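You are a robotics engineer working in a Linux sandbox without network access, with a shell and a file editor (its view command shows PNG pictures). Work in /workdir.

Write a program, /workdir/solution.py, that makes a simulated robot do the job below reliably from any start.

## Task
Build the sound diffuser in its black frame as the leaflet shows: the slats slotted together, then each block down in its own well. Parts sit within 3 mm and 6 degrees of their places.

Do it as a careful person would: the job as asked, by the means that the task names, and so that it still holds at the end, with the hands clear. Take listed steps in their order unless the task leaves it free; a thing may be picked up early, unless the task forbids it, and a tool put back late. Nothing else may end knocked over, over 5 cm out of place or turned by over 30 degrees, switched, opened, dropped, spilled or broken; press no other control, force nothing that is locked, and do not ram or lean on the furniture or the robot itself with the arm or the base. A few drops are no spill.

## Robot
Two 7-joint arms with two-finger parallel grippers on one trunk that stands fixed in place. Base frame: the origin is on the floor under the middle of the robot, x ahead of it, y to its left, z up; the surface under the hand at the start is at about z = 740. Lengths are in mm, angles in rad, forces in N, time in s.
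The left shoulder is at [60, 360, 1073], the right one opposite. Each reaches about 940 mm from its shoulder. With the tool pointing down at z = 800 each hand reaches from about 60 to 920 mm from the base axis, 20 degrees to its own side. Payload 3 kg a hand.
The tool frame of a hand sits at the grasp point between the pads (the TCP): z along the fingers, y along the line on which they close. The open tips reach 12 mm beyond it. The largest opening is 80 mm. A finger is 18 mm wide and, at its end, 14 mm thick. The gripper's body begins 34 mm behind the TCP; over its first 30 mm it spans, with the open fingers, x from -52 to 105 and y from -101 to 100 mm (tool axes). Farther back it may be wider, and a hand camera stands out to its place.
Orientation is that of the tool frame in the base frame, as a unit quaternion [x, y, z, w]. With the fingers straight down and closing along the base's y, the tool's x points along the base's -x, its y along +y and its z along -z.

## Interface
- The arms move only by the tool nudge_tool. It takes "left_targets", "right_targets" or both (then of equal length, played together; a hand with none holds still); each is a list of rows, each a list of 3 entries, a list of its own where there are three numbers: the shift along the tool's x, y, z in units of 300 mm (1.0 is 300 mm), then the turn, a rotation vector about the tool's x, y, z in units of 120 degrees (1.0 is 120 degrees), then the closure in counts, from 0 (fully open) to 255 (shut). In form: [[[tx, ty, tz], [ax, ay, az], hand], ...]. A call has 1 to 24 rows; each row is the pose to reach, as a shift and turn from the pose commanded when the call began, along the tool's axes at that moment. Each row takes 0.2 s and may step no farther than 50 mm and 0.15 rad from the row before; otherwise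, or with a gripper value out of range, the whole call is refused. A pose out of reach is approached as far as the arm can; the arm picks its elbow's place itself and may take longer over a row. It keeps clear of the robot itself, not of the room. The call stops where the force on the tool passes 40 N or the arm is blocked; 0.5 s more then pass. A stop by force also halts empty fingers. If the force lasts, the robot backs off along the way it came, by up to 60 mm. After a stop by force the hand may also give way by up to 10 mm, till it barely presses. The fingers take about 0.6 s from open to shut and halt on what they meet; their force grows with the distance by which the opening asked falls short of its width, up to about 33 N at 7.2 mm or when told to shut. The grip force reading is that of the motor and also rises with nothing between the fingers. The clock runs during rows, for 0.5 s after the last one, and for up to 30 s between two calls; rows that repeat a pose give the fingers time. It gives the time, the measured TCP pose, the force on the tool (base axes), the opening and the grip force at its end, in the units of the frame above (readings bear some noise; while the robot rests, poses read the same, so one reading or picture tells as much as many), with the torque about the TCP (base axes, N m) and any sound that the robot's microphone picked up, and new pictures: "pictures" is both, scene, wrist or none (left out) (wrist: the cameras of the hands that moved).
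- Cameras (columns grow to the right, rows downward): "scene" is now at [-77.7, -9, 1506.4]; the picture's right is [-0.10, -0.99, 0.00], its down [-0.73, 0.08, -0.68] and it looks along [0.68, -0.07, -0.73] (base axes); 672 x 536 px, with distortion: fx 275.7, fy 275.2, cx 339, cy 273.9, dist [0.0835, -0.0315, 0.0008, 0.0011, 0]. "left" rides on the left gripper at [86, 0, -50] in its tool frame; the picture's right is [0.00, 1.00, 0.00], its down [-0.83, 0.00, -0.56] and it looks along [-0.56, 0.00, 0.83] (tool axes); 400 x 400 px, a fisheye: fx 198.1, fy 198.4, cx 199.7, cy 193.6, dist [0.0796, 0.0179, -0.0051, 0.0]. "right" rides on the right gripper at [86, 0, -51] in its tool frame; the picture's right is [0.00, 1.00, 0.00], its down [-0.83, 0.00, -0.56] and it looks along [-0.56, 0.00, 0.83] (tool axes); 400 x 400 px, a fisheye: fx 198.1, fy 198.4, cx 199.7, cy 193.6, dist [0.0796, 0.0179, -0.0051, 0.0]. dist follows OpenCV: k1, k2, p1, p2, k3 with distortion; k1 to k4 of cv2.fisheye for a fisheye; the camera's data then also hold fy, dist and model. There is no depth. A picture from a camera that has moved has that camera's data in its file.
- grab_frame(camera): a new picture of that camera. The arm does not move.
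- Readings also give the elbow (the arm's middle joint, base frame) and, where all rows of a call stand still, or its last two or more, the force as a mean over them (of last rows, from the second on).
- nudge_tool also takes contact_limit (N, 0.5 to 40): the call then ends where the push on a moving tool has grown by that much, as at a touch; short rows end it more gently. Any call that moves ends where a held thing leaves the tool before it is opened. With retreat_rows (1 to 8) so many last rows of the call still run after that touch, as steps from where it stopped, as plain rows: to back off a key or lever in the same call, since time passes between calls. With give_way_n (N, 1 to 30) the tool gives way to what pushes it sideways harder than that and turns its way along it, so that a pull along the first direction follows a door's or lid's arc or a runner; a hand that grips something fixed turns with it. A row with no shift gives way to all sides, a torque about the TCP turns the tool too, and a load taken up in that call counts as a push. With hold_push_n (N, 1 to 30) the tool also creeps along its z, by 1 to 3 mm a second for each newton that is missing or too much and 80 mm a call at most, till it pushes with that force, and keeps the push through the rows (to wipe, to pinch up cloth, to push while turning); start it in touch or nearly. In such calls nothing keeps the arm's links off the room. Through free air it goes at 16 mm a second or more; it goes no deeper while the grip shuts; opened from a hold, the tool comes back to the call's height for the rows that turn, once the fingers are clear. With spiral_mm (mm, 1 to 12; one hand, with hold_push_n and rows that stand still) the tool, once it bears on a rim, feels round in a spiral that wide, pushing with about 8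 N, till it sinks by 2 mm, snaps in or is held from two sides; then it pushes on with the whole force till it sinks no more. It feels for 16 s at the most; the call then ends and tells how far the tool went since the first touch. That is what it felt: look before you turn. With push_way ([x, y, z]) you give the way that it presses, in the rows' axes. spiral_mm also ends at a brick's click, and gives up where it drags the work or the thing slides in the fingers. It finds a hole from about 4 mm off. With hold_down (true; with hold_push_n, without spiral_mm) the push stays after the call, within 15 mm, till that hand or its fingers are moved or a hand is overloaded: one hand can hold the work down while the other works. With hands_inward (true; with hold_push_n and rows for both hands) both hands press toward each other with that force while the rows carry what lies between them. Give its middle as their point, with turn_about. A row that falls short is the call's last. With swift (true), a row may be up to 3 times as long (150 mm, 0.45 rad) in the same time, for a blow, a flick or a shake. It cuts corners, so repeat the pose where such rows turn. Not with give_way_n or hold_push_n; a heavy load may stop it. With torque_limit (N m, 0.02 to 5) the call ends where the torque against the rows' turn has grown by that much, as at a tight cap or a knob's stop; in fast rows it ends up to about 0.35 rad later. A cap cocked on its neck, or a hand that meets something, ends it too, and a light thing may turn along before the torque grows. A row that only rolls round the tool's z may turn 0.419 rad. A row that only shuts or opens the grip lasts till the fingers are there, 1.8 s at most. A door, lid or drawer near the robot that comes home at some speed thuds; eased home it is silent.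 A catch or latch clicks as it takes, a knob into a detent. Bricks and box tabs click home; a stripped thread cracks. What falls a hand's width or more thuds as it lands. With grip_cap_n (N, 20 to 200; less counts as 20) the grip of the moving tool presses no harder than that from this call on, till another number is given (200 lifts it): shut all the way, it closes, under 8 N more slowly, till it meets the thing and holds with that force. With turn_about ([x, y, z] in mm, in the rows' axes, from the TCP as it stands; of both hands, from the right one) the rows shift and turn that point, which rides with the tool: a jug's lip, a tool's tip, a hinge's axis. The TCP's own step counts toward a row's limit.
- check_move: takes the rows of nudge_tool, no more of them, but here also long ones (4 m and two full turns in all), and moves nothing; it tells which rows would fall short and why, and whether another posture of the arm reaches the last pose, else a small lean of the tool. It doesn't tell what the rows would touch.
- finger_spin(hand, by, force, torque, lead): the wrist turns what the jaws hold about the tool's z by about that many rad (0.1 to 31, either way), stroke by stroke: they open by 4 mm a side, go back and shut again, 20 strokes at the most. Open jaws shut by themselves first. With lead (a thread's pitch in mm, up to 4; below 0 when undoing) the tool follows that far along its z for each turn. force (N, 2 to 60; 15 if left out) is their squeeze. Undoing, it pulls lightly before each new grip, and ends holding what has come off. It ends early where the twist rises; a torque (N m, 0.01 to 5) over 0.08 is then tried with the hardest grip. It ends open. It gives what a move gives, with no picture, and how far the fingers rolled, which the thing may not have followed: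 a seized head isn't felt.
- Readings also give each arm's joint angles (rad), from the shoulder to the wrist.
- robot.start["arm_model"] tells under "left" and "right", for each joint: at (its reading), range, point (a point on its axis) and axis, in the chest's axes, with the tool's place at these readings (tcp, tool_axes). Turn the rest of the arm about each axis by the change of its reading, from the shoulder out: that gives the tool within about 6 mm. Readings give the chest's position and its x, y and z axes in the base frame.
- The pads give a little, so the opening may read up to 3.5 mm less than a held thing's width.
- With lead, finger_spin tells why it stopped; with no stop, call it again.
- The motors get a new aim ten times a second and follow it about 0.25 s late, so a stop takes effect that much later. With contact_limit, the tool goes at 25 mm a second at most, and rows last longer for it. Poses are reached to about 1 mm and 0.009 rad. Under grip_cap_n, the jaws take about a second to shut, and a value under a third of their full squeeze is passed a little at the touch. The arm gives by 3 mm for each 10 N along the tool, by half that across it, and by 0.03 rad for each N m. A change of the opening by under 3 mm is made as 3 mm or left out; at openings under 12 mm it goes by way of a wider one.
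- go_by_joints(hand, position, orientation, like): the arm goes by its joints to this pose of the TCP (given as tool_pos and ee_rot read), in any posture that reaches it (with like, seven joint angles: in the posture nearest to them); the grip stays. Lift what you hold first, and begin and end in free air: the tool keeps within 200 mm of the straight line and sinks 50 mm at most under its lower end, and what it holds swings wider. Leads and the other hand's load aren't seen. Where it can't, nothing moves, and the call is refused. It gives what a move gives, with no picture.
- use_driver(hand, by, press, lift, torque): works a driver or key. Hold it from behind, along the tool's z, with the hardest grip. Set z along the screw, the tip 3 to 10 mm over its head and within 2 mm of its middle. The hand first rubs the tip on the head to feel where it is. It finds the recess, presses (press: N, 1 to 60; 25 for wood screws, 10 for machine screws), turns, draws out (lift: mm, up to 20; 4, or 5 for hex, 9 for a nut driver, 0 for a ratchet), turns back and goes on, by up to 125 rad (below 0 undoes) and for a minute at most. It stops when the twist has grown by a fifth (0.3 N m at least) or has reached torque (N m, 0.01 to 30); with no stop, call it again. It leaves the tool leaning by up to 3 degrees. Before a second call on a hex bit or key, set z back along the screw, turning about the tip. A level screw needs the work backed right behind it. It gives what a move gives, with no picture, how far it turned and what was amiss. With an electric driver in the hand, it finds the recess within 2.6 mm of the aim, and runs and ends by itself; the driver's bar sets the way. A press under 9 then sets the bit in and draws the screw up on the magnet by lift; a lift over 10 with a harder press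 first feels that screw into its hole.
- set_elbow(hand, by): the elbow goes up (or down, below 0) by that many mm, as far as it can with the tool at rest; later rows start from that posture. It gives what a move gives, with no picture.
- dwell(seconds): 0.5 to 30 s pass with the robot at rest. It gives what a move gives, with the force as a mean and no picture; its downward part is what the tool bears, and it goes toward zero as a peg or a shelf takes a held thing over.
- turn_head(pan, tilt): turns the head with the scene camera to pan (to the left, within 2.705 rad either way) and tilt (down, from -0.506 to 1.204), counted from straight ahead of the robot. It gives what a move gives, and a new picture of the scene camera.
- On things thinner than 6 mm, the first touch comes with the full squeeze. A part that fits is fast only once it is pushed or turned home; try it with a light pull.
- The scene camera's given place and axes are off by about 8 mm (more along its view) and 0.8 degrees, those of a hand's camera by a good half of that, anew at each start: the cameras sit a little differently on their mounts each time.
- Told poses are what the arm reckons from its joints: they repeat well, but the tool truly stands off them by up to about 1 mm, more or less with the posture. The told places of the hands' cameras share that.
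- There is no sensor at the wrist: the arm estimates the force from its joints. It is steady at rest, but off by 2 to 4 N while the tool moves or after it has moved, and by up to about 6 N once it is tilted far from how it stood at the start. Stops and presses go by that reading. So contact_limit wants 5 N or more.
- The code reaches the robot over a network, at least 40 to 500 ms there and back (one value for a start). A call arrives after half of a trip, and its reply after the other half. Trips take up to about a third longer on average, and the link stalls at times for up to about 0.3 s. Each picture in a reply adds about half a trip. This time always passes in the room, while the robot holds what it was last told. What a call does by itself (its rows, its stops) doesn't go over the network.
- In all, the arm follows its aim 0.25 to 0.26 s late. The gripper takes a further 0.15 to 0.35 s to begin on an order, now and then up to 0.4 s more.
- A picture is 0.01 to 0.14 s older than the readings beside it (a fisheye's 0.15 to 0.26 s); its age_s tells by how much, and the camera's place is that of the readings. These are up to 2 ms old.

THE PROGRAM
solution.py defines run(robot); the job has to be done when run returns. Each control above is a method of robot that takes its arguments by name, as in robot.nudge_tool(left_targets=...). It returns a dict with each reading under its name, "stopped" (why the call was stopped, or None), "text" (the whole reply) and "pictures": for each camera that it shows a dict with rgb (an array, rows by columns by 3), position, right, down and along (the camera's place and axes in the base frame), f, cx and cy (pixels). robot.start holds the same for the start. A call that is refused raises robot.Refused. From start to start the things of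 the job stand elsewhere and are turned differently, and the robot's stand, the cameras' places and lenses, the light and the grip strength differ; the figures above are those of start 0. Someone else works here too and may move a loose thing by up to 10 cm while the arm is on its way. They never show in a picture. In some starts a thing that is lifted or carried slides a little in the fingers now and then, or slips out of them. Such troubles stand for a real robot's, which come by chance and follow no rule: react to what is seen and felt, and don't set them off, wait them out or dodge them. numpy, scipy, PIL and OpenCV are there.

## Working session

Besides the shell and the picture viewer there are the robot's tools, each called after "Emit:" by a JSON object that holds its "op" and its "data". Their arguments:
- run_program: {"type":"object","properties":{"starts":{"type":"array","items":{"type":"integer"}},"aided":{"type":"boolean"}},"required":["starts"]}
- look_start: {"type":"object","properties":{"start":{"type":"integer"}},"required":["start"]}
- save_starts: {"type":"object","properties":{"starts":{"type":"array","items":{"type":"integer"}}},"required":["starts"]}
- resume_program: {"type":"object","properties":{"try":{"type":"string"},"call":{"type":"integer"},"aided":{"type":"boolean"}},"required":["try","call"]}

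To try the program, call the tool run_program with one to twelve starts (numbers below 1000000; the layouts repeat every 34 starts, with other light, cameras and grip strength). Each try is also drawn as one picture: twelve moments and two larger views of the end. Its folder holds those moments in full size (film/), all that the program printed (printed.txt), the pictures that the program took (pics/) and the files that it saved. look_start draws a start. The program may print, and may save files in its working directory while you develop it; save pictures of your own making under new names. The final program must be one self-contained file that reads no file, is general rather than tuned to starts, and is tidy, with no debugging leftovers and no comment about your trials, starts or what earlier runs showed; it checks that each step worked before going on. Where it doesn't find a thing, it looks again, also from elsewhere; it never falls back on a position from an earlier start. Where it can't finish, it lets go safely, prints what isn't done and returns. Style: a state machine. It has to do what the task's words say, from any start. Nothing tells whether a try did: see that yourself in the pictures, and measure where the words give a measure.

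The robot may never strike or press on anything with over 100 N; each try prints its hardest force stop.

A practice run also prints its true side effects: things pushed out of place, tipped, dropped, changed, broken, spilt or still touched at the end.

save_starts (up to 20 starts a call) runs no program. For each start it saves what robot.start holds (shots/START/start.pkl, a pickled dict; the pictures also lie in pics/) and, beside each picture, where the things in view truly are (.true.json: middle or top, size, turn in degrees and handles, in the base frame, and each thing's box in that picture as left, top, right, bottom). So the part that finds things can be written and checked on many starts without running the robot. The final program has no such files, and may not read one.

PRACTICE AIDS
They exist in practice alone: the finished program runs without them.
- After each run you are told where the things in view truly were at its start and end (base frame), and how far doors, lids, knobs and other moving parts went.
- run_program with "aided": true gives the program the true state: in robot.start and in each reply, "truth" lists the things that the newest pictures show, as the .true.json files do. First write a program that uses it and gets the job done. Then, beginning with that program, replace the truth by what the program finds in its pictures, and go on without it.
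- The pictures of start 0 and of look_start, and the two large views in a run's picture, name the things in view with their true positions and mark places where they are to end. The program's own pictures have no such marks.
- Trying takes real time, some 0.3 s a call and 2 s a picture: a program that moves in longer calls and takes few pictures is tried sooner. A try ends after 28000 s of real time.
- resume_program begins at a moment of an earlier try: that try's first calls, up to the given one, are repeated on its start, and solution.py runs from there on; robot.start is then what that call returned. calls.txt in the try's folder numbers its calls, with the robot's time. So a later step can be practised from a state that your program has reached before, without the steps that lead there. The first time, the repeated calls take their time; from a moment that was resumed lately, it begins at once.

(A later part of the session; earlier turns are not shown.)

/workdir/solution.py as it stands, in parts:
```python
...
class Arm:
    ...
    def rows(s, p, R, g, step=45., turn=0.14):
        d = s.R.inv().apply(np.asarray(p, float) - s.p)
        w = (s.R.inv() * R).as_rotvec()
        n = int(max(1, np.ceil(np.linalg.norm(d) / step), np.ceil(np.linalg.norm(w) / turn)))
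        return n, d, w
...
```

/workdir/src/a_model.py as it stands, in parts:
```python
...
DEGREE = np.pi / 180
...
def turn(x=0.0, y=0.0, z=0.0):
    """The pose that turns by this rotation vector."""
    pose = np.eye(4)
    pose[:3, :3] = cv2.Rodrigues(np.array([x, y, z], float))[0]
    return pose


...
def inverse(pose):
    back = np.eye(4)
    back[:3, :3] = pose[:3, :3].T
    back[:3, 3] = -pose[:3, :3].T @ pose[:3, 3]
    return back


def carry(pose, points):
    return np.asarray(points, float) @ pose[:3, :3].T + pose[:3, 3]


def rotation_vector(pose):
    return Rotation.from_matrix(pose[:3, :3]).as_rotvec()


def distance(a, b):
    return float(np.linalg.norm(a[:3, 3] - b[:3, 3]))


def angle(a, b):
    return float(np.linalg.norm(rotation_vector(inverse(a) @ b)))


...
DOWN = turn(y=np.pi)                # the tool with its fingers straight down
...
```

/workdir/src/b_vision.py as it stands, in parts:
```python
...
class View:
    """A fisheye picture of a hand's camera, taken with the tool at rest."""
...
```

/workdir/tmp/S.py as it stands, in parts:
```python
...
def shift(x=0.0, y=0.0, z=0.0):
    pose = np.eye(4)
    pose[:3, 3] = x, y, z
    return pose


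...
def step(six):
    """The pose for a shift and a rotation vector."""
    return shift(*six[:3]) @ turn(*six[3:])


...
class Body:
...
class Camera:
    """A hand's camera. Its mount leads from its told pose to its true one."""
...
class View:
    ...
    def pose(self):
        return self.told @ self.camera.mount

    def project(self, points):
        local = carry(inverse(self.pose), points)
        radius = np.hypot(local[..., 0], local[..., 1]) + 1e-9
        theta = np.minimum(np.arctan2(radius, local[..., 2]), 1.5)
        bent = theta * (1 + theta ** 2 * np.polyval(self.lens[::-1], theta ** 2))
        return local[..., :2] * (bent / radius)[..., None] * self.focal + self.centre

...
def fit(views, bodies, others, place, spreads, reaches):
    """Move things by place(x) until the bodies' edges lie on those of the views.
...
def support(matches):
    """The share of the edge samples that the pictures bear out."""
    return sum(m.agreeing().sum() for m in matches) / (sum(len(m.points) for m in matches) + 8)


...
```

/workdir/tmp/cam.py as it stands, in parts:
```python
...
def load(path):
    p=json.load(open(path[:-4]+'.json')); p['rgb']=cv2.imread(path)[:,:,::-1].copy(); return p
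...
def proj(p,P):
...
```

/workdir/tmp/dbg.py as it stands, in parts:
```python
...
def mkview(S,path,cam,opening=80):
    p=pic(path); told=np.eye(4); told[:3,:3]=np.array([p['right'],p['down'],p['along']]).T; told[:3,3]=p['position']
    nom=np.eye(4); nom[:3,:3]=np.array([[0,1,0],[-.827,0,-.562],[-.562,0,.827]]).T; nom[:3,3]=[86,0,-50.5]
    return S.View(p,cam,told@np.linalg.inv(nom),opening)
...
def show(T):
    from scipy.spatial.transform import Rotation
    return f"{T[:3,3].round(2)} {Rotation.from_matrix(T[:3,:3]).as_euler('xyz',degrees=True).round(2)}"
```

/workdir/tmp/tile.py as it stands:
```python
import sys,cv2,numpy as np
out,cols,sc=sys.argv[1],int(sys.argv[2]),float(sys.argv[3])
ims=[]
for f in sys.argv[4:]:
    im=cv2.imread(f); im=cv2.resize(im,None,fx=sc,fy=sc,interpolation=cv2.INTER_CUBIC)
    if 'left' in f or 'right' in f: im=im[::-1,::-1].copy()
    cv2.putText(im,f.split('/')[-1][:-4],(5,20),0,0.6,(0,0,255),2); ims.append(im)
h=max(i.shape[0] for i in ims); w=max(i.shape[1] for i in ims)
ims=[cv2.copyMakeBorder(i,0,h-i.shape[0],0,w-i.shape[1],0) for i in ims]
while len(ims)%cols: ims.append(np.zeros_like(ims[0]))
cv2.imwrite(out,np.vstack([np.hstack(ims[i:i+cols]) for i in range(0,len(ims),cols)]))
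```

View /workdir/start0/pics/000_scene.png

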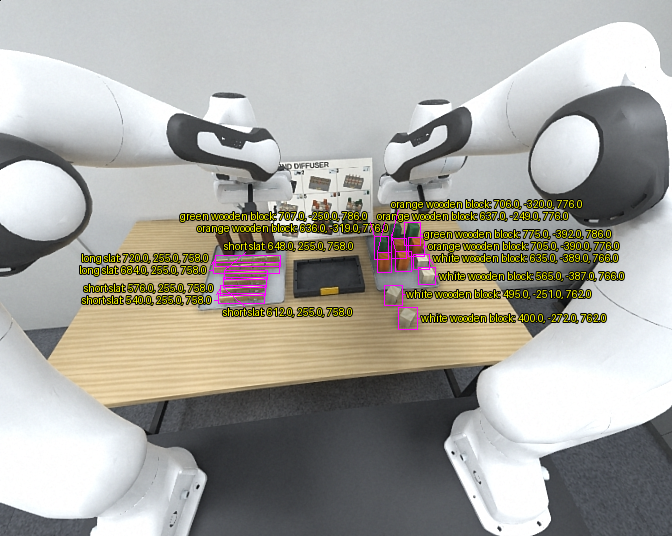

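View /workdir/tmp/t.png

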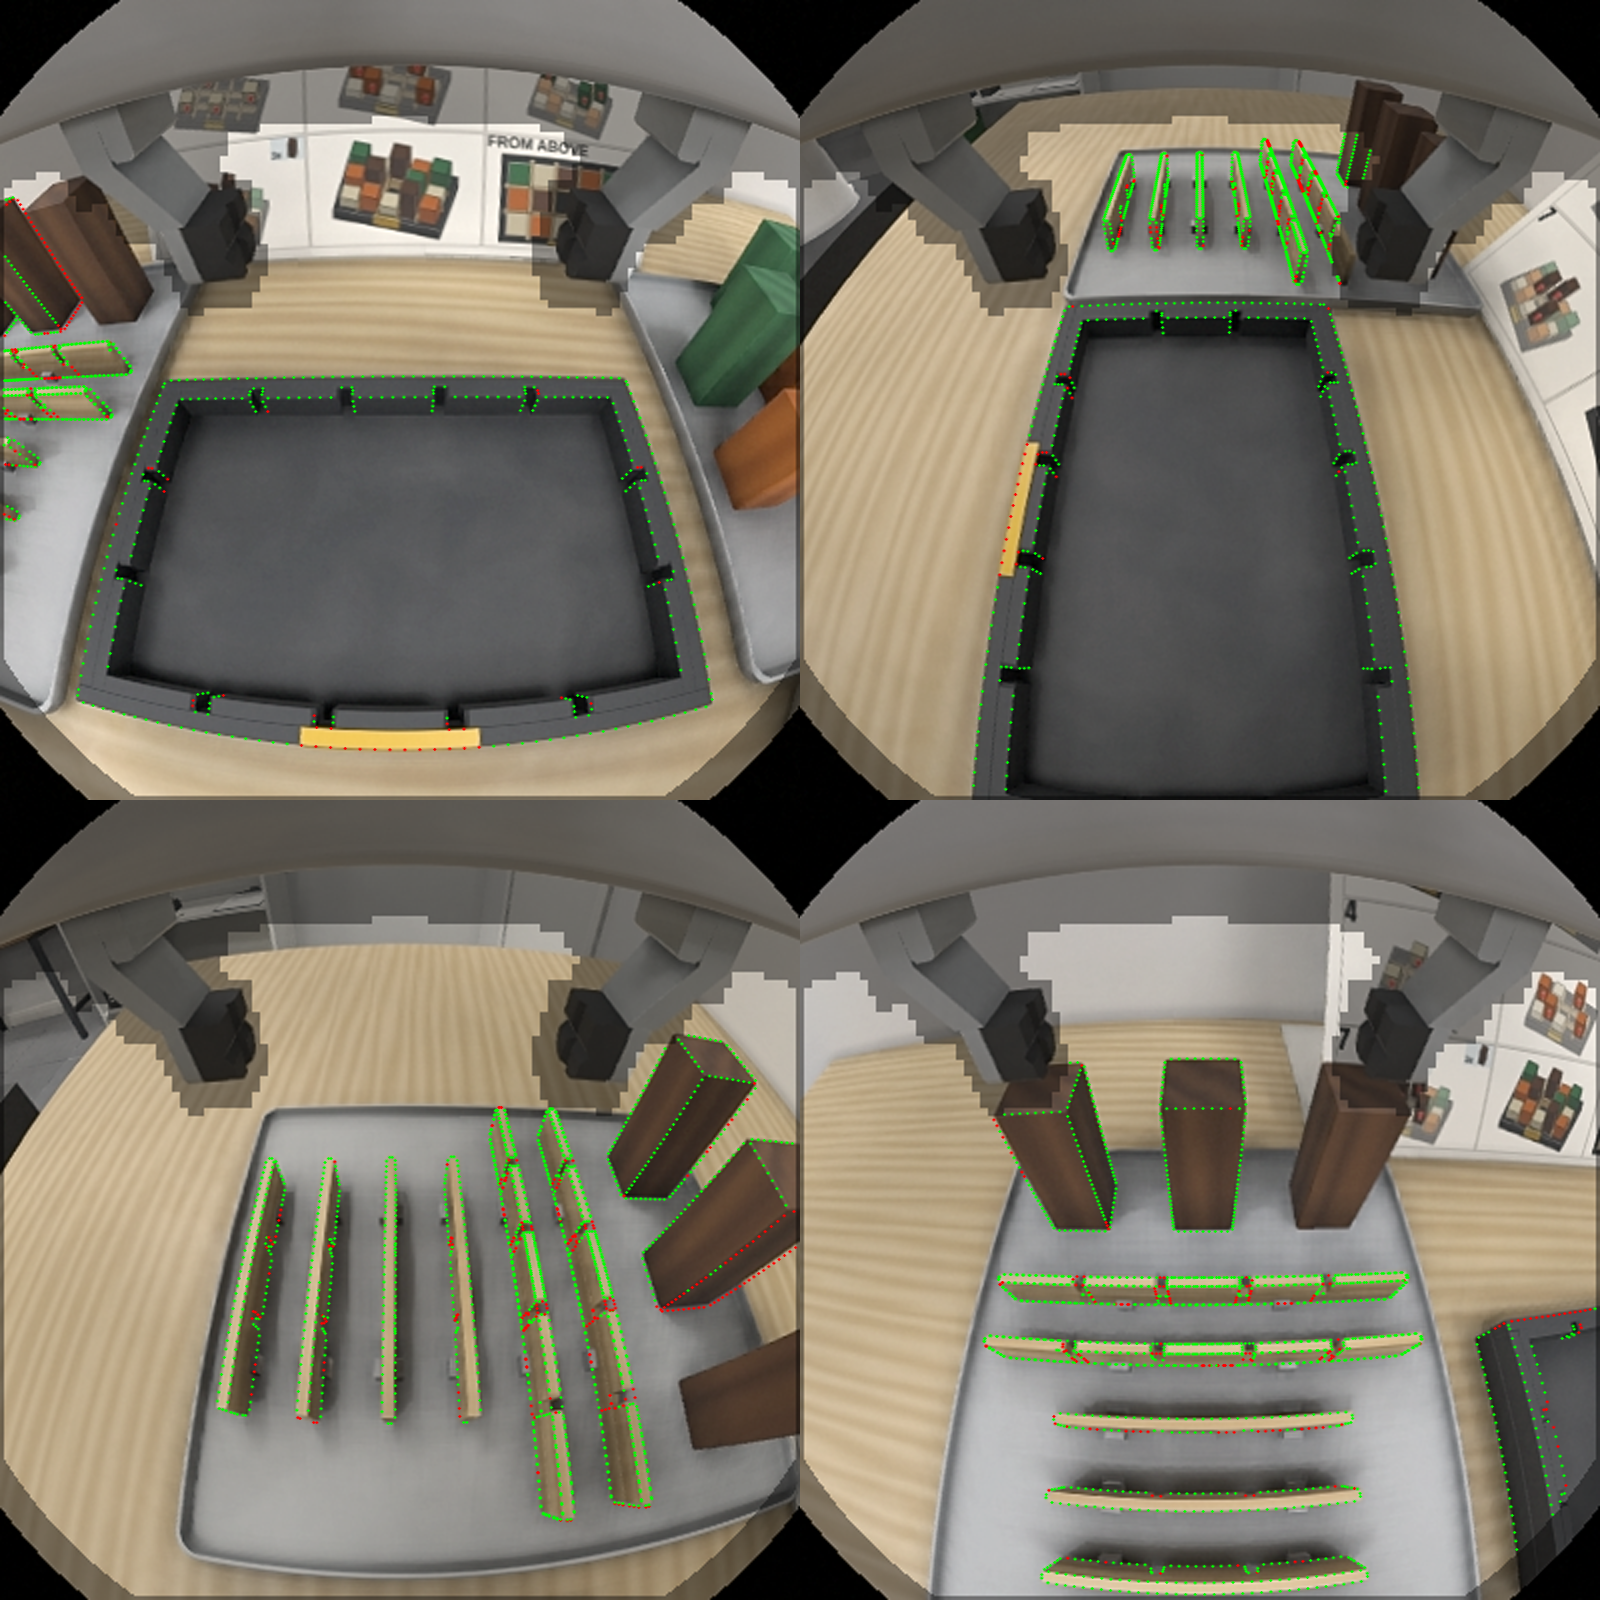

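```bash
cd /workdir; cat tmp/e4.py; ls runs/007_start0 runs/007_start0/film; head -c 3000 runs/007_start0/printed.txt; python3 - <<'E'
import pickle,json
s=pickle.load(open('shots/3/start.pkl','rb'))
print(s.keys()); print(s['text']); print({k:(list(v.keys())) for k,v in s['pictures'].items()}); print(s['arm_model']['left'])
print(open('shots/3/pics/000_scene.true.json').read()[:1500])
E
```

```text
def cnt(w): return int(round(255 * (1 - w / 80.)))
def fine(A, p, R=None, tol=0.35):
    p = np.array(p, float)
    for k in range(4):
        e = p - np.array(A.last[A.n + '_tool_pos'])
        if np.linalg.norm(e[:2]) < tol: break
        A.go(A.p + [e[0], e[1], 0], show=False)
    print('   fine', k, (np.array(A.last[A.n + '_tool_pos']) - p).round(1))
def job(A, name, src, yaw0, top, dst, yaw1, h, w, pitch=0., safe=900):
    print('==', name, src, dst)
    g0 = cnt(w + 14)
    A.go([A.p[0], A.p[1], max(safe, A.p[2])], show=False)
    A.go([src[0], src[1], safe], down(yaw0, pitch), g=g0, show=False)
    A.go([src[0], src[1], top + 45], hold=2, pictures='wrist', show=False)
    A.go([src[0], src[1], top - 2], contact_limit=8, show=False)
    A.go(g=255, hold=2)
    A.go([src[0], src[1], safe], hold=2, pictures='wrist', show=False)
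    A.go([dst[0], dst[1], safe], down(yaw1, pitch), show=False)
    z = 756 + h - 2
    A.go([dst[0], dst[1], z + 36], hold=2, show=False)
    fine(A, [dst[0], dst[1], z + 36])
    A.r.grab_frame(camera=A.n)
    o = A.go([A.p[0], A.p[1], z - 4], contact_limit=8)
    print('   depth', round(o[A.n + '_tool_pos'][2] - z, 1))
    A.go(g=cnt(w + 8), hold=2, show=False)
    A.go([A.p[0], A.p[1], safe], hold=2, pictures='wrist', show=False)
def run(robot):
    L, Rr = Arm(robot, 'left'), Arm(robot, 'right')
    Rr.go([500, -450, 1000])
    cx, cy = 610, -40
    Q = np.pi / 2
    for sx, dx in ((720, 22.5), (684, -22.5)):
        job(L, 'long', (sx, 255), -Q, 772, (cx + dx, cy), -Q, 28, 5, safe=850)
    for sx, dy in ((648, -67.5), (612, -22.5), (576, 22.5), (540, 67.5)):
        job(L, 'short', (sx, 255), -Q, 772, (cx, cy + dy), 0, 28, 5, safe=850)
    L.go([500, 400, 1000], down())
    d = np.radians
    W = lambda i, j: (cx + 45 * (1 - i), cy + 45 * (2 - j))
    for s, y, top, t in (((400, -272), d(-42), 785, W(0, 1)), ((495, -251), d(-37), 785, W(1, 4)), ((565, -387), d(-1), 789, W(2, 0)), ((635, -389), d(-1), 789, W(2, 2))):
        job(Rr, 'white', s, y, top, t, 0, 45, 38, safe=890)
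    for s, t in (((636, -319), W(0, 3)), ((637, -249), W(1, 0)), ((705, -390), W(2, 1)), ((706, -320), W(2, 4))):
        job(Rr, 'orange', s, d(-1), 809, t, 0, 65, 38, safe=910)
    for s, t in (((707, -250), W(0, 0)), ((775, -392), W(0, 4)), ((776, -322), W(1, 3))):
        job(Rr, 'green', s, d(-1), 829, t, 0, 85, 38, safe=940)
    Rr.go([500, -450, 1000], down())
    for s, t in (((790, 335), W(0, 2)), ((790, 255), W(1, 1)), ((790, 175), W(2, 3))):
        job(L, 'brown', s, 0, 849, t, 0, 105, 38, safe=980)
    L.go([650, -40, 980], hold=2, pictures='both')
runs/007_start0:
calls.txt
film
film.png
pics
printed.txt
solution.py

runs/007_start0/film:
00_0s.png
01_24s.png
02_49s.png
03_82s.png
04_107s.png
05_135s.png
06_172s.png
07_216s.png
08_267s.png
09_353s.png
10_438s.png
11_488s.png
right t 1.7 cmd [ 500. -450. 1000.] err [-0.3 -0.1  0. ] rot [ 0.23 -0.12  0.  ] F [-0.7, 0.7, -0.3] T [0.02, 0.13, -0.07] w 80.0 0.0 None
== long (720, 255) (632.5, -40)
  TEXT ["left joints allow a turn about the tool's z of: [2.793, -4.014]", "stopped in row 1 (left hand): the force on the tool changed by as much as was asked; the commanded pose now lies on the row's line, as far along as the tool got"]
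left t 10.4 cmd [720.1 254.8 814.3] err [-0.1  0.   0.3] rot [-0.08  0.24 -0.  ] F [0.5, 0.7, 1.1] T [0.0, -0.11, -0.1] w 0.0 25.9 None
   fine 3 [ 0.1  0.4 -0.6]
left t 22.1 cmd [633.4 -40.5 778. ] err [-0.9  0.1 -0.7] rot [-0.    0.16 -0.08] F [0.5, 0.5, 1.4] T [-0.09, 0.03, 0.01] w 0.0 25.8 None
   depth -4.7
== long (684, 255) (587.5, -40)
  TEXT ["left joints allow a turn about the tool's z of: [2.793, -4.014]", "stopped in row 1 (left hand): the force on the tool changed by as much as was asked; the commanded pose now lies on the row's line, as far along as the tool got"]
left t 33.1 cmd [684.5 254.6 813.9] err [-0.8  0.5  0.2] rot [0.08 0.24 0.  ] F [-0.4, 0.0, 3.8] T [-0.03, -0.22, -0.01] w 0.0 25.7 None
   fine 2 [-0.2 -0.1  0.1]
left t 42.8 cmd [587.7 -40.6 778. ] err [-1.9  0.8 -0.5] rot [ 0.24  0.73 -0.  ] F [0.6, 1.5, 1.3] T [-0.18, -0.03, 0.06] w 0.0 25.9 None
   depth -4.5
== short (648, 255) (610, -107.5)
left t 55.3 cmd [648. 255. 770.] err [-0.9  0.5  0.4] rot [ 0.16  0.49 -0.  ] F [3.2, 1.0, 1.4] T [-0.09, 0.05, -0.03] w 4.5 33.1 None
   fine 3 [-0.3 -0.6 -0.9]
left t 67.8 cmd [ 610.6 -108.6  778. ] err [-0.5  0.4 21.3] rot [0.   0.8  0.23] F [0.2, 0.9, 0.2] T [0.03, -0.15, 0.0] w 4.5 33.1 stopped in row 1 (left hand): the force on the tool changed by as much as was asked; the commanded pose now lies on the row's line, as far along as the tool got
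  TEXT ["left joints allow a turn about the tool's z of: [4.712, -1.745]", "stopped in row 1 (left hand): the force on the tool changed by as much as was asked; the commanded pose now lies on the row's line, as far along as the tool got"]
   depth 17.3
== short (612, 255) (610, -62.5)
left t 81.5 cmd [612. 255. 770.] err [0.9 0.3 0.6] rot [ 0.08 -0.24 -0.16] F [-0.4, 0.5, -1.2] T [0.07, -0.05, -0.04] w 4.2 33.1 None
   fine 3 [-0.1 -0.5  0.3]
left t 93.9 cmd [609.9 -62.6 778. ] err [ 0.3  0.2 21.7] rot [ 0.23  0.   -0.11] F [0.1, 1.5, 1.3] T [-0.08, 0.07, 0.09] w 4.2 32.5 stopped in row 1 (left hand): the force on the tool changed by as much as was asked; the commanded pose now lies on the row's line, as far along as the tool got
  TEXT ["left joints allow a turn about the tool's z of: [4.712, -1.745]", "stopped in row 1 (left hand): the force on the tool changed by as much as was asked; the commanded pose now lies on the row's line, as far along as the tool got"]
   depth 17.7
== short (576, 255) (610, -17.5)
left t 107.2 cmd [576. 255. 770.] err [ 0.  -0.3  0. ] rot [-0.    0.16 -0.08] F [0.4, 1.3, -0.1] T [0.01, 0.08, 0.11] w 4.5 32.6 None
   fine 3 [-0.4 -0.2  0.1]
left t 119.7 dict_keys(['stopped', 'text', 'time_s', 'left_tool_pos', 'left_ee_rot', 'left_contact_force', 'left_torque', 'left_gripper_width', 'left_gripper_force', 'left_joint angles', 'left_elbow', 'right_tool_pos', 'right_ee_rot', 'right_contact_force', 'right_torque', 'right_gripper_width', 'right_gripper_force', 'right_joint angles', 'right_elbow', 'chest position', 'chest axes', 'head pan, tilt', 'pictures', 'arm_model'])
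time_s: 0.0
left_tool_pos: [447.7, 272.0, 1067.3]
left_ee_rot: [0.001, 1.0, 0.0, 0.001]
left_contact_force: [0.0, 0.0, 0.0]
left_torque: [0.0, 0.0, 0.0]
left_gripper_width: 80.1
left_gripper_force: 0.1
left_joint angles: [0.094, -0.459, 0.12, 2.545, 0.061, 1.052, 0.173]
left_elbow: [-7.0, 356.1, 1393.0]
right_tool_pos: [619.5, -225.2, 1083.2]
right_ee_rot: [0.0, 1.0, 0.0, 0.0]
right_contact_force: [0.0, 0.0, 0.0]
right_torque: [0.0, 0.0, 0.0]
right_gripper_width: 80.1
right_gripper_force: 0.0
right_joint angles: [0.157, 0.073, 0.08, 1.944, -0.007, 1.122, 0.241]
right_elbow: [162.9, -337.0, 1381.9]
chest position: [0.2, -0.0, 1073.0]
chest axes: [[1.0, 0.0, 0.0], [0.0, 1.0, 0.0], [0.0, 0.0, 1.0]]
head pan, tilt: [0.019, 0.791]
{'scene': ['position', 'right', 'down', 'along', 'f', 'cx', 'cy', 'fy', 'dist', 'model', 'age_s', 'rgb'], 'right': ['position', 'right', 'down', 'along', 'f', 'cx', 'cy', 'fy', 'dist', 'model', 'age_s', 'rgb'], 'left': ['position', 'right', 'down', 'along', 'f', 'cx', 'cy', 'fy', 'dist', 'model', 'age_s', 'rgb']}
{'at': [0.09512, -0.45885, 0.1206, 2.54504, 0.06039, 1.05226, 0.17209], 'range': [[-2.86234, 2.86234], [-1.72788, 1.72788], [-2.86234, 2.86234], [0.10472, 3.03687], [-2.86234, 2.86234], [-0.57596, 3.12414], [-3.64774, 2.07694]], 'point': [[60.0, 360.0, 0.0], [60.0, 360.0, 0.0], [-79.3, 373.3, 283.3], [-7.2, 356.4, 319.6], [360.9, 287.0, 201.2], [360.9, 287.0, 201.2], [447.7, 271.9, 94.3]], 'axis': [[0.0, 0.0, -1.0], [0.095, 0.9955, 0.0], [0.4409, -0.0421, -0.8966], [0.2016, 0.978, 0.0532], [-0.8561, 0.1495, 0.4947], [0.1725, 0.985, 0.0008], [-0.0012, -0.0006, 1.0]], 'slides': [False, False, False, False, False, False, False], 'tcp': [447.8, 272.0, -5.7], 'tool_axes': [[-1.0, 0.0013, -0.0012], [0.0013, 1.0, 0.0006], [0.0012, 0.0006, -1.0]]}
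{"time_s": 0.0, "things": [{"name": "long slat", "centre": [734.0, 355.0, 758.0], "size": [231.0, 5.0, 28.0], "yaw": -90.0, "tilt": 0, "foot_top_z": [744.0, 772.0], "box": [212, 258, 275, 264]}, {"name": "long slat", "centre": [770.0, 355.0, 758.0], "size": [231.0, 5.0, 28.0], "yaw": -90.0, "tilt": 0, "foot_top_z": [744.0, 772.0], "box": [214, 251, 276, 258]}, {"name": "short slat", "centre": [590.0, 355.0, 758.0], "size": [141.0, 5.0, 28.0], "yaw": -90.0, "tilt": 0, "foot_top_z": [744.0, 772.0], "box": [211, 286, 255, 293]}, {"name": "short slat", "centre": [626.0, 355.0, 758.0], "size": [141.0, 5.0, 28.0], "yaw": -90.0, "tilt": 0, "foot_top_z": [744.0, 772.0], "box": [215, 278, 258, 285]}, {"name": "short slat", "centre": [662.0, 355.0, 758.0], "size": [141.0, 5.0, 28.0], "yaw": -90.0, "tilt": 0, "foot_top_z": [744.0, 772.0], "box": [218, 271, 259, 278]}, {"name": "short slat", "centre": [698.0, 355.0, 758.0], "size": [141.0, 5.0, 28.0], "yaw": -90.0, "tilt": 0, "foot_top_z": [744.0, 772.0], "box": [221, 264, 262, 271]}, {"name": "white wooden block", "centre": [612.0, -267.0, 766.0], "size": [38.0, 38.0, 45.0], "yaw": -92.0, "tilt": 0, "foot_top_z": [744.0, 789.0], "box": [407, 276, 421, 293]}, {"name": "white wooden block", "centre": [506.0, -155.0, 762.0], "size": [38.0, 38.0, 45.0], "yaw": 33.0, "tilt": 0, "foot_top_z": [740.0, 785.0], "box": [376, 299, 394, 320]}, {"name": "white wooden block", "centre": [527.0, -67.0, 762.0], "size": [38.0, 38.0, 45.0], "yaw": -15.0, 
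```

```bash
cd /workdir; ls runs/006_start0/pics/*.png | xargs -n1 basename | tr '\n' ' '; cat > tmp/t2.py <<'E'
import sys; sys.path.insert(0,'/workdir/tmp')
from dbg import *
import S
cams={}
for h in ('left','right'):
    cam=cams[h]=S.Camera(); fs=sorted(glob.glob(f'runs/006_start0/pics/*{h}.png'))
    V=[mkview(S,f,cam) for f in fs]
    for i,v in enumerate(V): print(h,i,show(v.tool@S.DOWN))
    fr=S.Body('frame',S.shift(611,-40,740)); p0=fr.pose.copy()
    def place(x): cam.mount=S.step(x[:6]); fr.pose=p0@S.step([x[6],x[7],x[8],0,0,x[9]])
    m,sp=S.fit([V[i] for i in (1,3,6,7)],[fr],[fr],place,[5,5,5,.01,.01,.01,15,15,.3,.03],(12,8,5,3,2,2)); print(S.support(m),show(cam.mount),show(fr.pose),sp)
pickle.dump({h:c.mount for h,c in cams.items()},open('tmp/mounts0.pkl','wb'))
E
python3 tmp/t2.py; python3 tmp/tile.py tmp/o.png 4 1 runs/007_start0/pics/{046,054,295,298}_left.png runs/007_start0/pics/{126,129,209,254}_right.png
```

```text
000_left.png 000_right.png 000_scene.png 002_left.png 003_left.png 004_left.png 006_left.png 007_left.png 008_left.png 012_left.png 013_left.png 015_left.png 016_left.png 017_left.png 019_left.png 020_left.png left 0 [ 643.97  146.16 1030.51] [-0.03  0.06  0.06]
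left 1 [650.74 -45.03 960.17] [-0.03  0.08  0.06]
left 2 [650.73 -44.93 960.05] [-0.02  0.09  0.06]
left 3 [650.71 -45.02 879.41] [-0.    0.12  0.06]
left 4 [651.44 -45.34 829.68] [-0.01  0.08  0.05]
left 5 [620.69 -45.03 879.97] [ 0.12 20.05  0.06]
left 6 [615.78 -10.26 880.2 ] [ 0.    0.19 89.94]
left 7 [616.07 -79.74 879.99] [  0.1    0.08 -89.81]
left 8 [600.89 -44.94 880.22] [ -0.08 -16.92   0.02]
left 9 [641.01  60.03 900.42] [0.03 0.11 0.27]
left 10 [560.13 255.02 829.97] [0.03 0.09 0.26]
left 11 [660.33 255.11 829.16] [0.05 0.09 0.24]
left 12 [620.7  255.15 899.57] [-0.13 -0.05 89.94]
left 13 [720.41 255.17 919.24] [-0.04  0.11 -0.07]
0.9058913542463657 [ 1.2  -0.8   6.44] [0.48 0.35 0.24] [611.56 -39.54 740.02] [0.   0.   0.03] [0.52 0.27 0.27 0.   0.01 0.01 0.07 0.1  0.3  0.01]
right 0 [ 631.42 -301.96 1004.74] [ 0.05  0.1  -0.2 ]Traceback (most recent call last):
  File "/workdir/tmp/t2.py", line 11, in <module>
    m,sp=S.fit([V[i] for i in (1,3,6,7)],[fr],[fr],place,[5,5,5,.01,.01,.01,15,15,.3,.03],(12,8,5,3,2,2)); print(S.support(m),show(cam.mount),show(fr.pose),sp)
                ~^^^
IndexError: list index out of range
```

View /workdir/tmp/o.png

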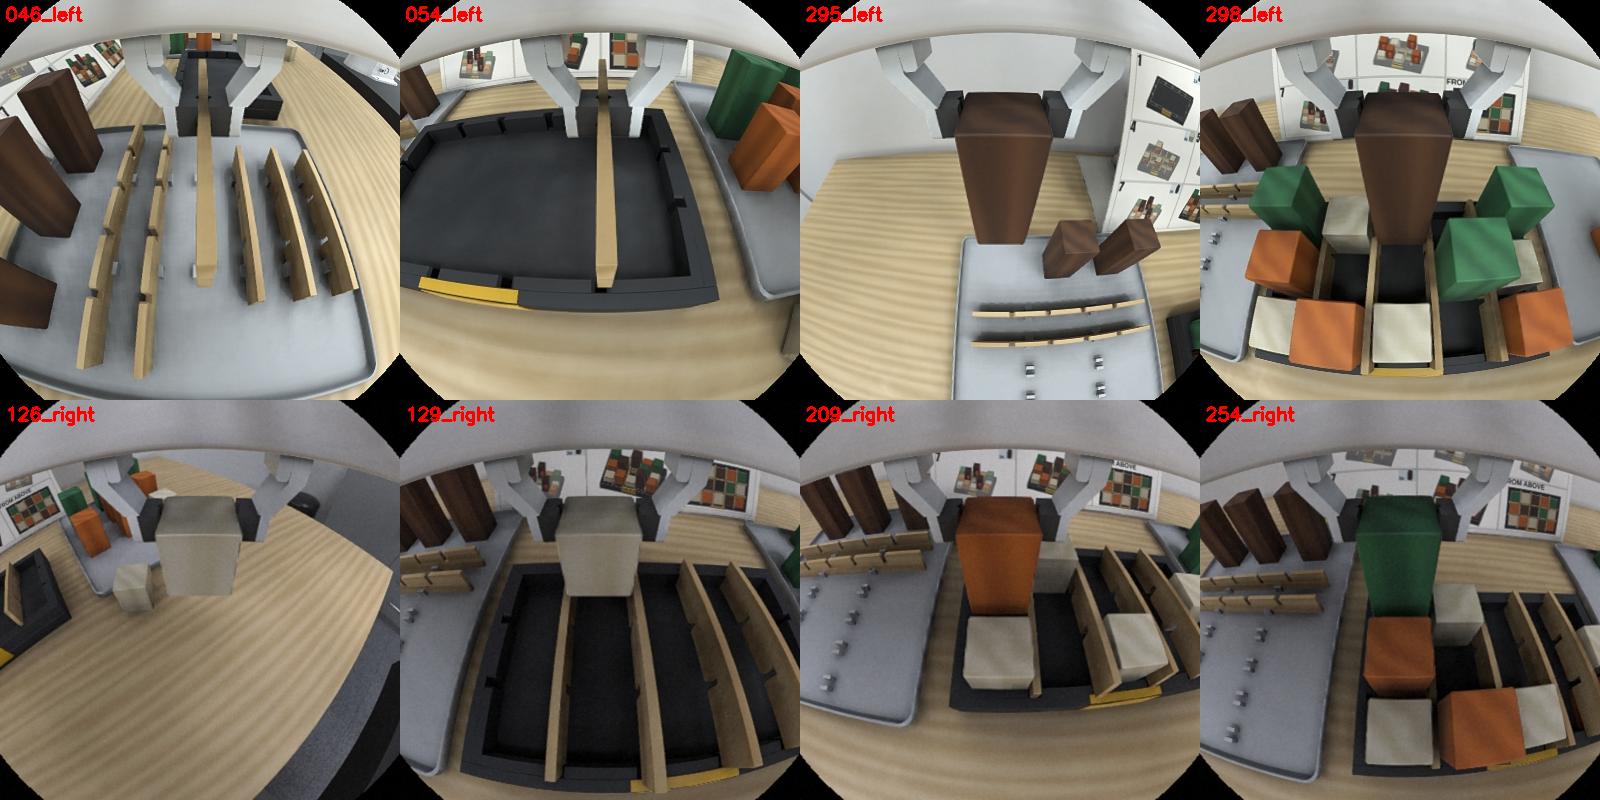

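```bash
cd /workdir; cat tmp/cam.py; python3 tmp/tile.py tmp/o.png 3 1.5 runs/006_start0/pics/{013,015,020}_left.png runs/007_start0/pics/{046,295}_left.png runs/007_start0/pics/126_right.png; ls runs/007_start0/pics/*scene*; python3 - <<'E'
import cv2,numpy as np,glob
a=cv2.imread(sorted(glob.glob('runs/007_start0/pics/*scene.png'))[-1]); b=cv2.imread('runs/007_start0/film/11_488s.png'); print(a.shape,b.shape)
E
```

```text
import numpy as np, cv2, json
def load(path):
    p=json.load(open(path[:-4]+'.json')); p['rgb']=cv2.imread(path)[:,:,::-1].copy(); return p
def KR(p):
    K=np.array([[p['f'],0,p['cx']],[0,p.get('fy',p['f']),p['cy']],[0,0,1.]])
    R=np.array([p['right'],p['down'],p['along']],float)
    return K,R
def rays(p,uv):
    K,R=KR(p); uv=np.asarray(uv,float).reshape(-1,1,2); D=np.array(p['dist'],float)
    n=cv2.fisheye.undistortPoints(uv,K,D) if p['model']=='fisheye' else cv2.undistortPoints(uv,K,D)
    n=n.reshape(-1,2); d=np.c_[n,np.ones(len(n))]@R
    return d/np.linalg.norm(d,axis=1,keepdims=True)
def onz(p,uv,z):
    d=rays(p,uv); o=np.array(p['position']); return o+d*((z-o[2])/d[:,2])[:,None]
def proj(p,P):
    K,R=KR(p); P=np.asarray(P,float); sh=P.shape[:-1]; c=(P.reshape(-1,3)-np.array(p['position']))@R.T; D=np.array(p['dist'],float)
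    if p['model']=='fisheye':
        r=np.hypot(c[:,0],c[:,1])+1e-12; t=np.arctan2(r,c[:,2]); t2=t*t
        s=t*(1+t2*(D[0]+t2*(D[1]+t2*(D[2]+t2*D[3]))))/r; x,y=c[:,0]*s,c[:,1]*s
    else:
        a,b=c[:,0]/c[:,2],c[:,1]/c[:,2]; r2=a*a+b*b; s=1+r2*(D[0]+r2*(D[1]+r2*D[4]))
        x=a*s+2*D[2]*a*b+D[3]*(r2+2*a*a); y=b*s+D[2]*(r2+2*b*b)+2*D[3]*a*b
    return np.stack([K[0,0]*x+K[0,2],K[1,1]*y+K[1,2]],-1).reshape(sh+(2,))
def ortho(p,x0,x1,y0,y1,z,res=1.0):
    xs=np.arange(x1,x0,-res); ys=np.arange(y1,y0,-res)
    X,Y=np.meshgrid(xs,ys,indexing='ij'); uv=proj(p,np.stack([X,Y,np.full_like(X,z)],-1)).astype(np.float32)
    return cv2.remap(p['rgb'],uv[...,0],uv[...,1],cv2.INTER_CUBIC)
runs/007_start0/pics/000_scene.json
runs/007_start0/pics/000_scene.png
runs/007_start0/pics/337_scene.json
runs/007_start0/pics/337_scene.png
(536, 672, 3) (400, 640, 3)
```

View /workdir/tmp/o.png

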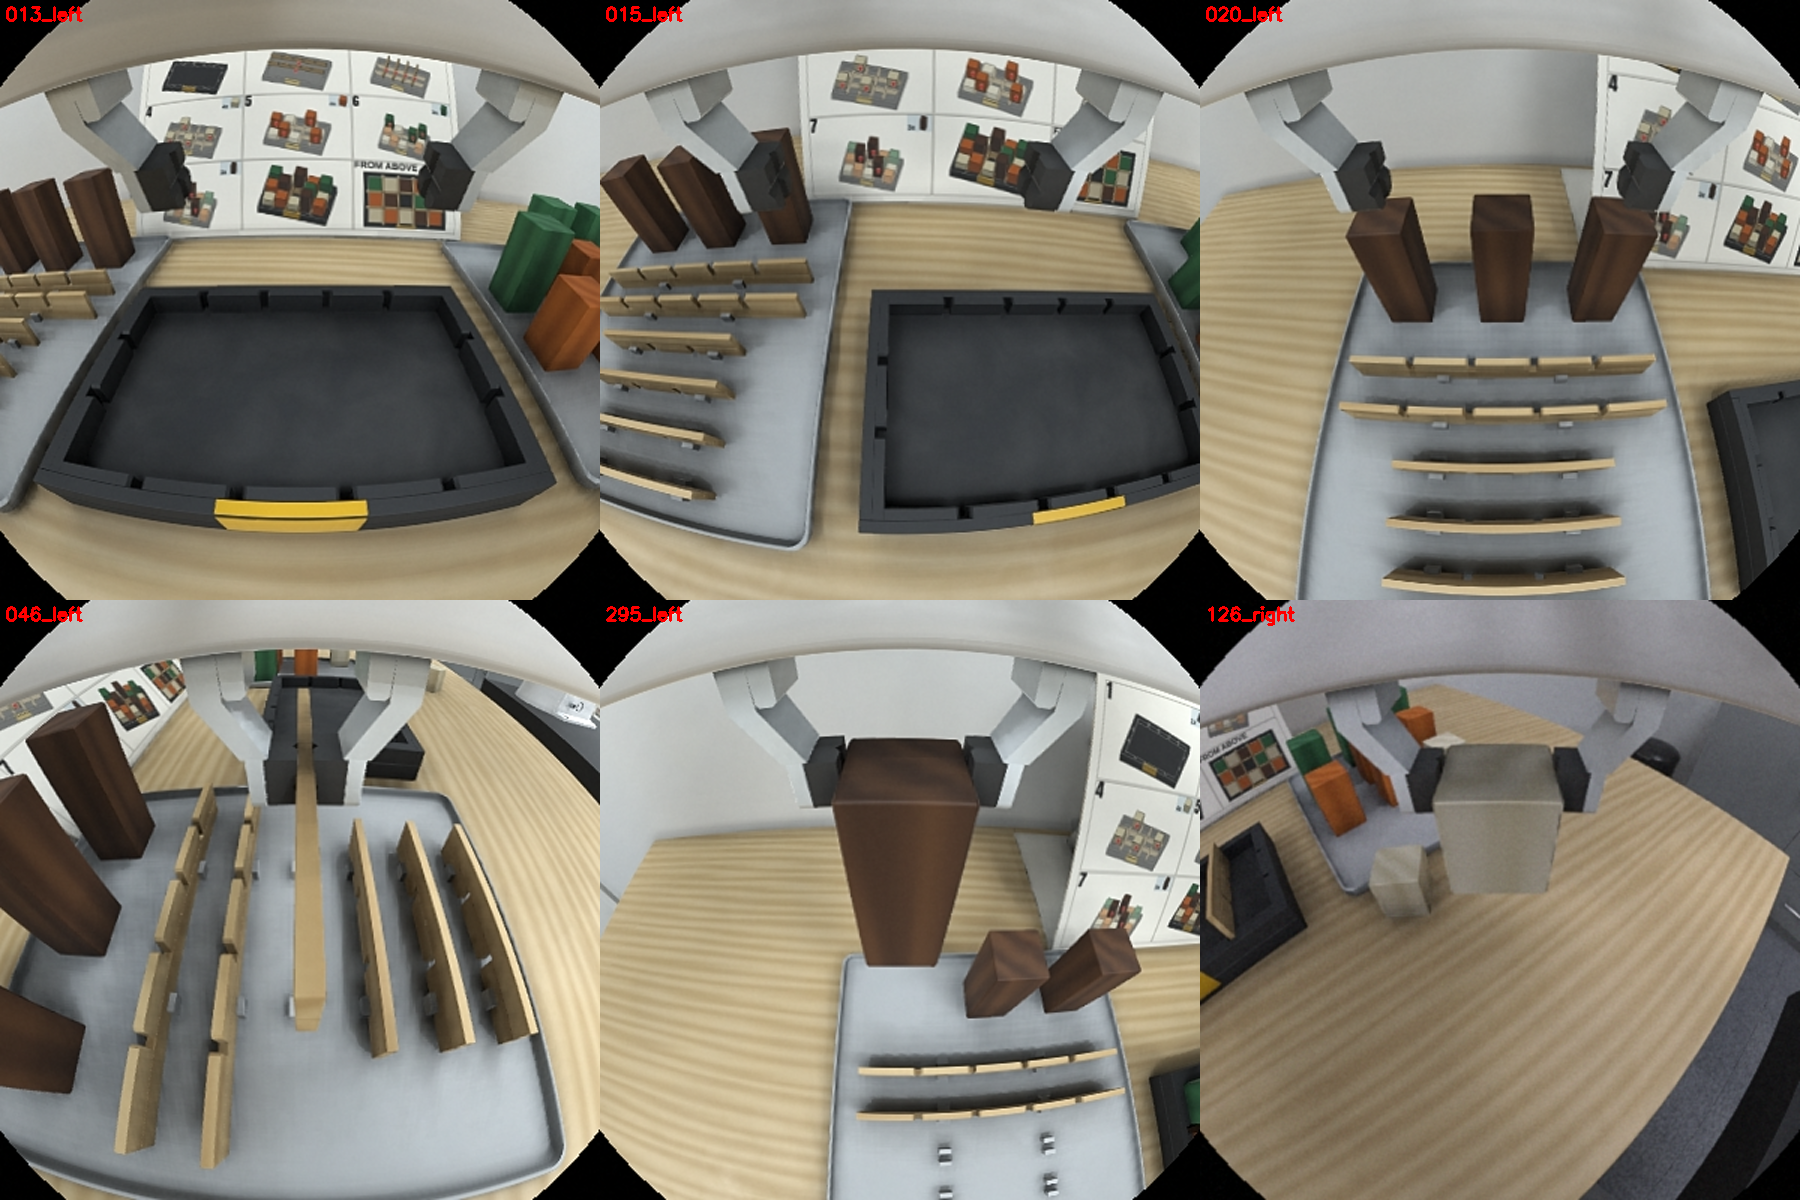

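View /workdir/runs/007_start0/film/06_172s.png

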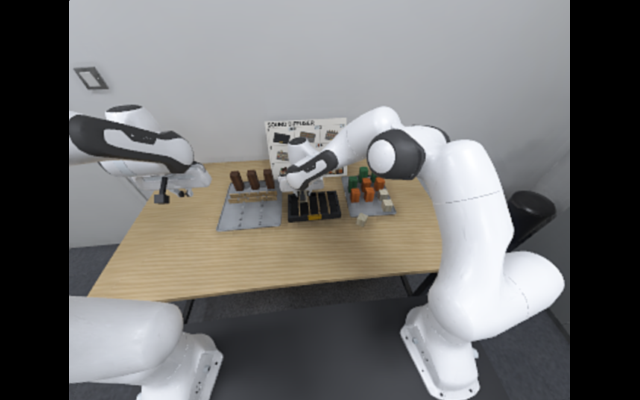

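```bash
cd /workdir; cat > tmp/t3.py <<'E'
import sys; sys.path.insert(0,'/workdir/tmp')
from dbg import *
import S
from scipy.optimize import least_squares
cam=S.Camera(); cam.mount=S.step([1.2,-.8,6.44,*np.radians([.48,.35,.24])])
def V(f): return mkview(S,f,cam)
def px(u,v): return np.array([399-((u%600)+.5)/1.5+.5,399-((v%600)+.5)/1.5+.5])
obs=[('runs/006_start0/pics/013_left.png',[('L',143,65),('L',137,200),('R',450,65),('R',460,230),('F',200,236),('F',420,237)]),
('runs/006_start0/pics/015_left.png',[('L',800,58),('L',807,190),('R',1160,125),('R',1137,210),('F',900,202),('F',1100,214)]),
('runs/006_start0/pics/020_left.png',[('L',1597,55),('L',1597,170),('F',1700,270),('F',1790,274)]),
('runs/007_start0/pics/295_left.png',[('L',1098,675),('L',1062,925)])]
vs=[V(f) for f,_ in obs]
def line(x,k):
    x0,yl,yr,lean=x; t=np.linspace(0,1,3000)[:,None]
    up=np.array([np.sin(lean),0,np.cos(lean)])
    if k=='F': return np.array([x0,yl,742])*(1-t)+np.array([x0,yr,742])*t
    return np.array([x0,yl if k=='L' else yr,742])+up*t*450
def res(x): return [np.linalg.norm(v.project(line(x,k))-px(u,w),axis=1).min() for v,(f,o) in zip(vs,obs) for k,u,w in o]
r=least_squares(res,[845,180,-260,.3],diff_step=1e-3,x_scale=[10,10,10,.05]); print(r.x,np.degrees(r.x[3]),np.round(r.fun,1))
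import cam as C
p=C.load('runs/007_start0/pics/337_scene.png'); im=p['rgb'][:,:,::-1].copy()
x0,yl,yr,lean=r.x
for h in (0,100,200,250,300,350,400):
    for y in (yl,yr):
        u=C.proj(p,np.array([x0+h*np.sin(lean),y,742+h*np.cos(lean)])); cv2.circle(im,tuple(u.round().astype(int)),1,(0,0,255),-1)
cv2.imwrite('tmp/o.png',cv2.resize(im[120:330,180:480],None,fx=3,fy=3))
E
python3 tmp/t3.py
```

```text
[ 836.13  168.85 -251.9     0.52] 29.58908145722347 [1.  0.2 1.7 0.8 1.9 1.2 0.4 0.2 4.4 1.7 0.2 0.5 1.8 1.4 0.4 0.2 0.7 1.6]
```

View /workdir/tmp/o.png

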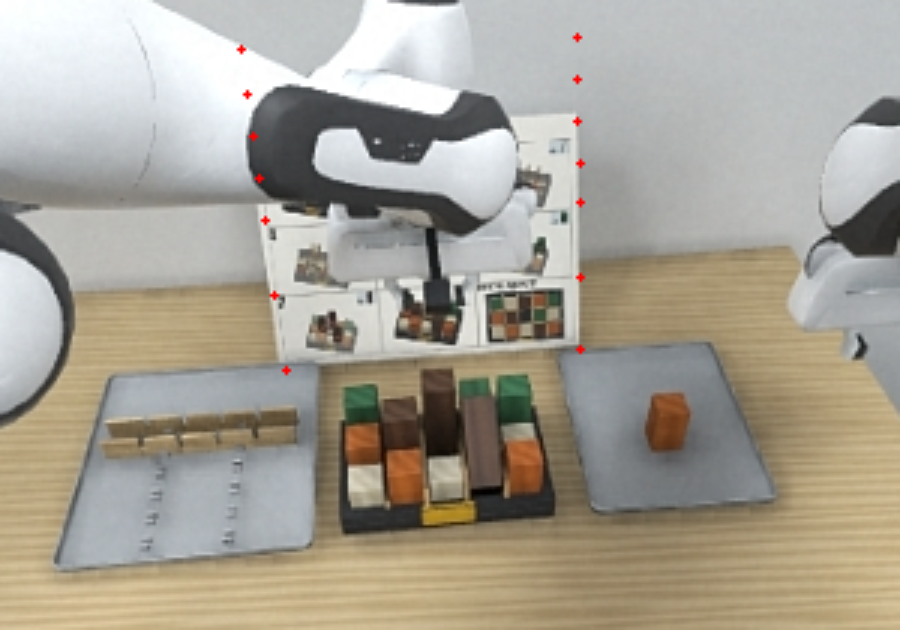

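```bash
cd /workdir; cat > src/c_arm.py <<'E'
# ---------------------------------------------------------------------------------------------
# The arms
# ---------------------------------------------------------------------------------------------

class Dropped(Exception):
    """The held part has left the fingers."""


class Blocked(Exception):
    """The arm has not got where it was sent."""


class Arm:
    """One arm with its hand and camera. aim is the tool's commanded pose, and pose its measured one."""
    REACH, HAND, WRIST_OFFSET = 719.0, 207.0, 88.0      # shoulder to wrist, and from there to the TCP
    YAW_RANGE = 145 * DEGREE
    ROWS = 22

    def __init__(self, robot, name):
        self.robot, self.name, self.camera = robot, name, Camera()
        self.side = 1 if name == "left" else -1
        self.shoulder = np.add(robot.start["chest position"], robot.start["arm_model"][name]["point"][0])
        self.home = shift(400, 440 * self.side, 1020) @ DOWN
        self._read(robot.start)
        self.aim, self.opening = self.pose, 80.0

    def _read(self, reply):
        self.reply = reply
        self.pose = shift(*reply[f"{self.name}_tool_pos"])
        self.pose[:3, :3] = Rotation.from_quat(reply[f"{self.name}_ee_rot"]).as_matrix()
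        self.width = reply[f"{self.name}_gripper_width"]

    def _easiest_yaw(self, pose):
        x, y = (pose[:3, 3] - self.HAND * pose[:3, 2] - self.shoulder)[:2]
        return np.arctan2(y, x) - self.side * np.pi / 4

    def _split(self, pose):
        """Position, yaw (as the wrist has to wind to it) and lean of a tool pose."""
        upright = pose @ DOWN
        yaw = np.arctan2(upright[1, 0] - upright[0, 1], upright[0, 0] + upright[1, 1])
        yaw += 2 * np.pi * np.round((self._easiest_yaw(pose) - yaw) / (2 * np.pi))
        return np.array([*pose[:3, 3], yaw, *rotation_vector(turn(z=-yaw) @ upright)[:2]])

    def spare_reach(self, pose):
        """By how many mm the arm could stretch farther; below 0 for a pose that it cannot take."""
        way = pose[:3, 3] - self.HAND * pose[:3, 2] - self.shoulder
        along = way @ pose[:3, 2]
        spare = self.REACH - np.hypot(along, np.linalg.norm(way - along * pose[:3, 2]) - self.WRIST_OFFSET)
        winding = abs(self._split(pose)[3] - self._easiest_yaw(pose))
        return min(spare, 2 * (self.YAW_RANGE - winding) / DEGREE + 12, np.hypot(*way[:2]) - 200)

    def between(self, start, end, row=45.0, row_turn=0.13):
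        """The poses that lead from start to end, the end included."""
        a, b = self._split(start), self._split(end)
        count = int(max(distance(start, end) / row, (abs(b[3] - a[3]) + np.hypot(*(b - a)[4:])) / row_turn)) + 1
        return [shift(*v[:3]) @ turn(z=v[3]) @ turn(*v[4:]) @ DOWN for v in np.linspace(a, b, count + 1)[1:]]

    def _rows(self, poses):
        steps = [inverse(self.aim) @ pose for pose in poses]
        closure = int(round(255 * (1 - self.opening / 80)))
        return {f"{self.name}_targets": [[(s[:3, 3] / 300).tolist(), (rotation_vector(s) / (120 * DEGREE)).tolist(),
                                          closure] for s in steps]}

    def follow(self, poses, touch=None, picture=False):
        """Move through these rows. Tells whether a push of touch newtons has ended the move."""
        for first in range(0, len(poses), self.ROWS):
            batch, options = poses[first:first + self.ROWS], {"contact_limit": touch} if touch else {}
            if picture and first + self.ROWS >= len(poses):
                options["pictures"] = "wrist"
            self._read(self.robot.nudge_tool(**self._rows(batch), **options))
            stopped = self.reply["stopped"]
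            if not stopped and distance(self.pose, batch[-1]) < (8 if touch else 4) and angle(self.pose, batch[-1]) < 0.04:
                self.aim = batch[-1]
                continue
            self.aim = self.pose
            if stopped and "left the tool" in stopped:
                raise Dropped("the part has slipped from the fingers")
            if not (touch and stopped):
                raise Blocked(f"the {self.name} arm was held up: {stopped or 'it fell short'}")
            return True
        return False

    def move(self, *waypoints, row=45.0, touch=None, picture=False):
        """Move straight from waypoint to waypoint, and come to rest before a picture."""
        poses = []
        for start, end in zip((self.aim, *waypoints), waypoints):
            poses += poses[-1:] + self.between(start, end, row)
        return self.follow(poses + poses[-1:] * 3 * picture, touch, picture)

    def set_opening(self, opening):
        self.opening = opening
        self.follow([self.aim] * 2)

    def view(self):
        """What the camera shows now."""
        if self.name not in (self.reply.get("pictures") or {}):
            self.reply = self.robot.grab_frame(camera=self.name)
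        return View(self.reply["pictures"][self.name], self.camera, self.pose, self.width)


E
cat > tmp/e5.py <<'E'
def run(robot):
    L, R = Arm(robot,'left'), Arm(robot,'right')
    R.move(R.home)
    rng=np.random.default_rng(0); log=[]
    def err(T):
        d=L.pose@inverse(T); p=carry(L.pose,[0,0,60])-carry(T,[0,0,60])
        return np.r_[p, np.degrees(rotation_vector(d))]
    def up(T,z): return shift(z=z)@T
    for k in range(32):
        T=shift(rng.uniform(560,720),rng.uniform(-100,100),900)@turn(z=rng.choice([0,-np.pi/2]))@DOWN
        via=shift(rng.uniform(-100,0),rng.choice([-80,200]),60)@T@turn(z=rng.uniform(-.5,.5))
        L.move(via,up(T,60)); L.move(up(T,10),up(T,10),touch=8); e0=err(up(T,10)); mode=k%4
        if mode==0:
            e1=e0; L.move(T,row=2,touch=8)
        if mode==1:
            C=up(T,10)@inverse(L.pose)@L.aim; L.move(C); e1=err(up(T,10)); L.move(up(C,-10),row=2,touch=8)
        if mode>=2:
            H=up(T,10); rows=[]
            for i,a in enumerate(np.linspace(1,0,10 if mode==2 else 8)):
                s=(-1)**i*a
                rows+=[shift(1.5*s,3*s,0)@H@turn(.012*s,0,.015*s)]*(1 if mode==2 else 2)
            L.follow(rows); e1=err(H); L.move(T,row=2,touch=8)
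        e2=err(T); log.append((mode,e0,e1,e2))
    np.set_printoptions(suppress=True,precision=2,linewidth=200)
    for m in range(4):
        for l in log:
            if l[0]==m: print(m,l[1],l[2],l[3])
    for m in range(4):
        a=np.array([l[1:] for l in log if l[0]==m]); print(m,'rms',*np.sqrt((a**2).mean(0)))
E
cat src/a_model.py src/b_vision.py src/c_arm.py tmp/e5.py > solution.py
```

```text
(no output)
```

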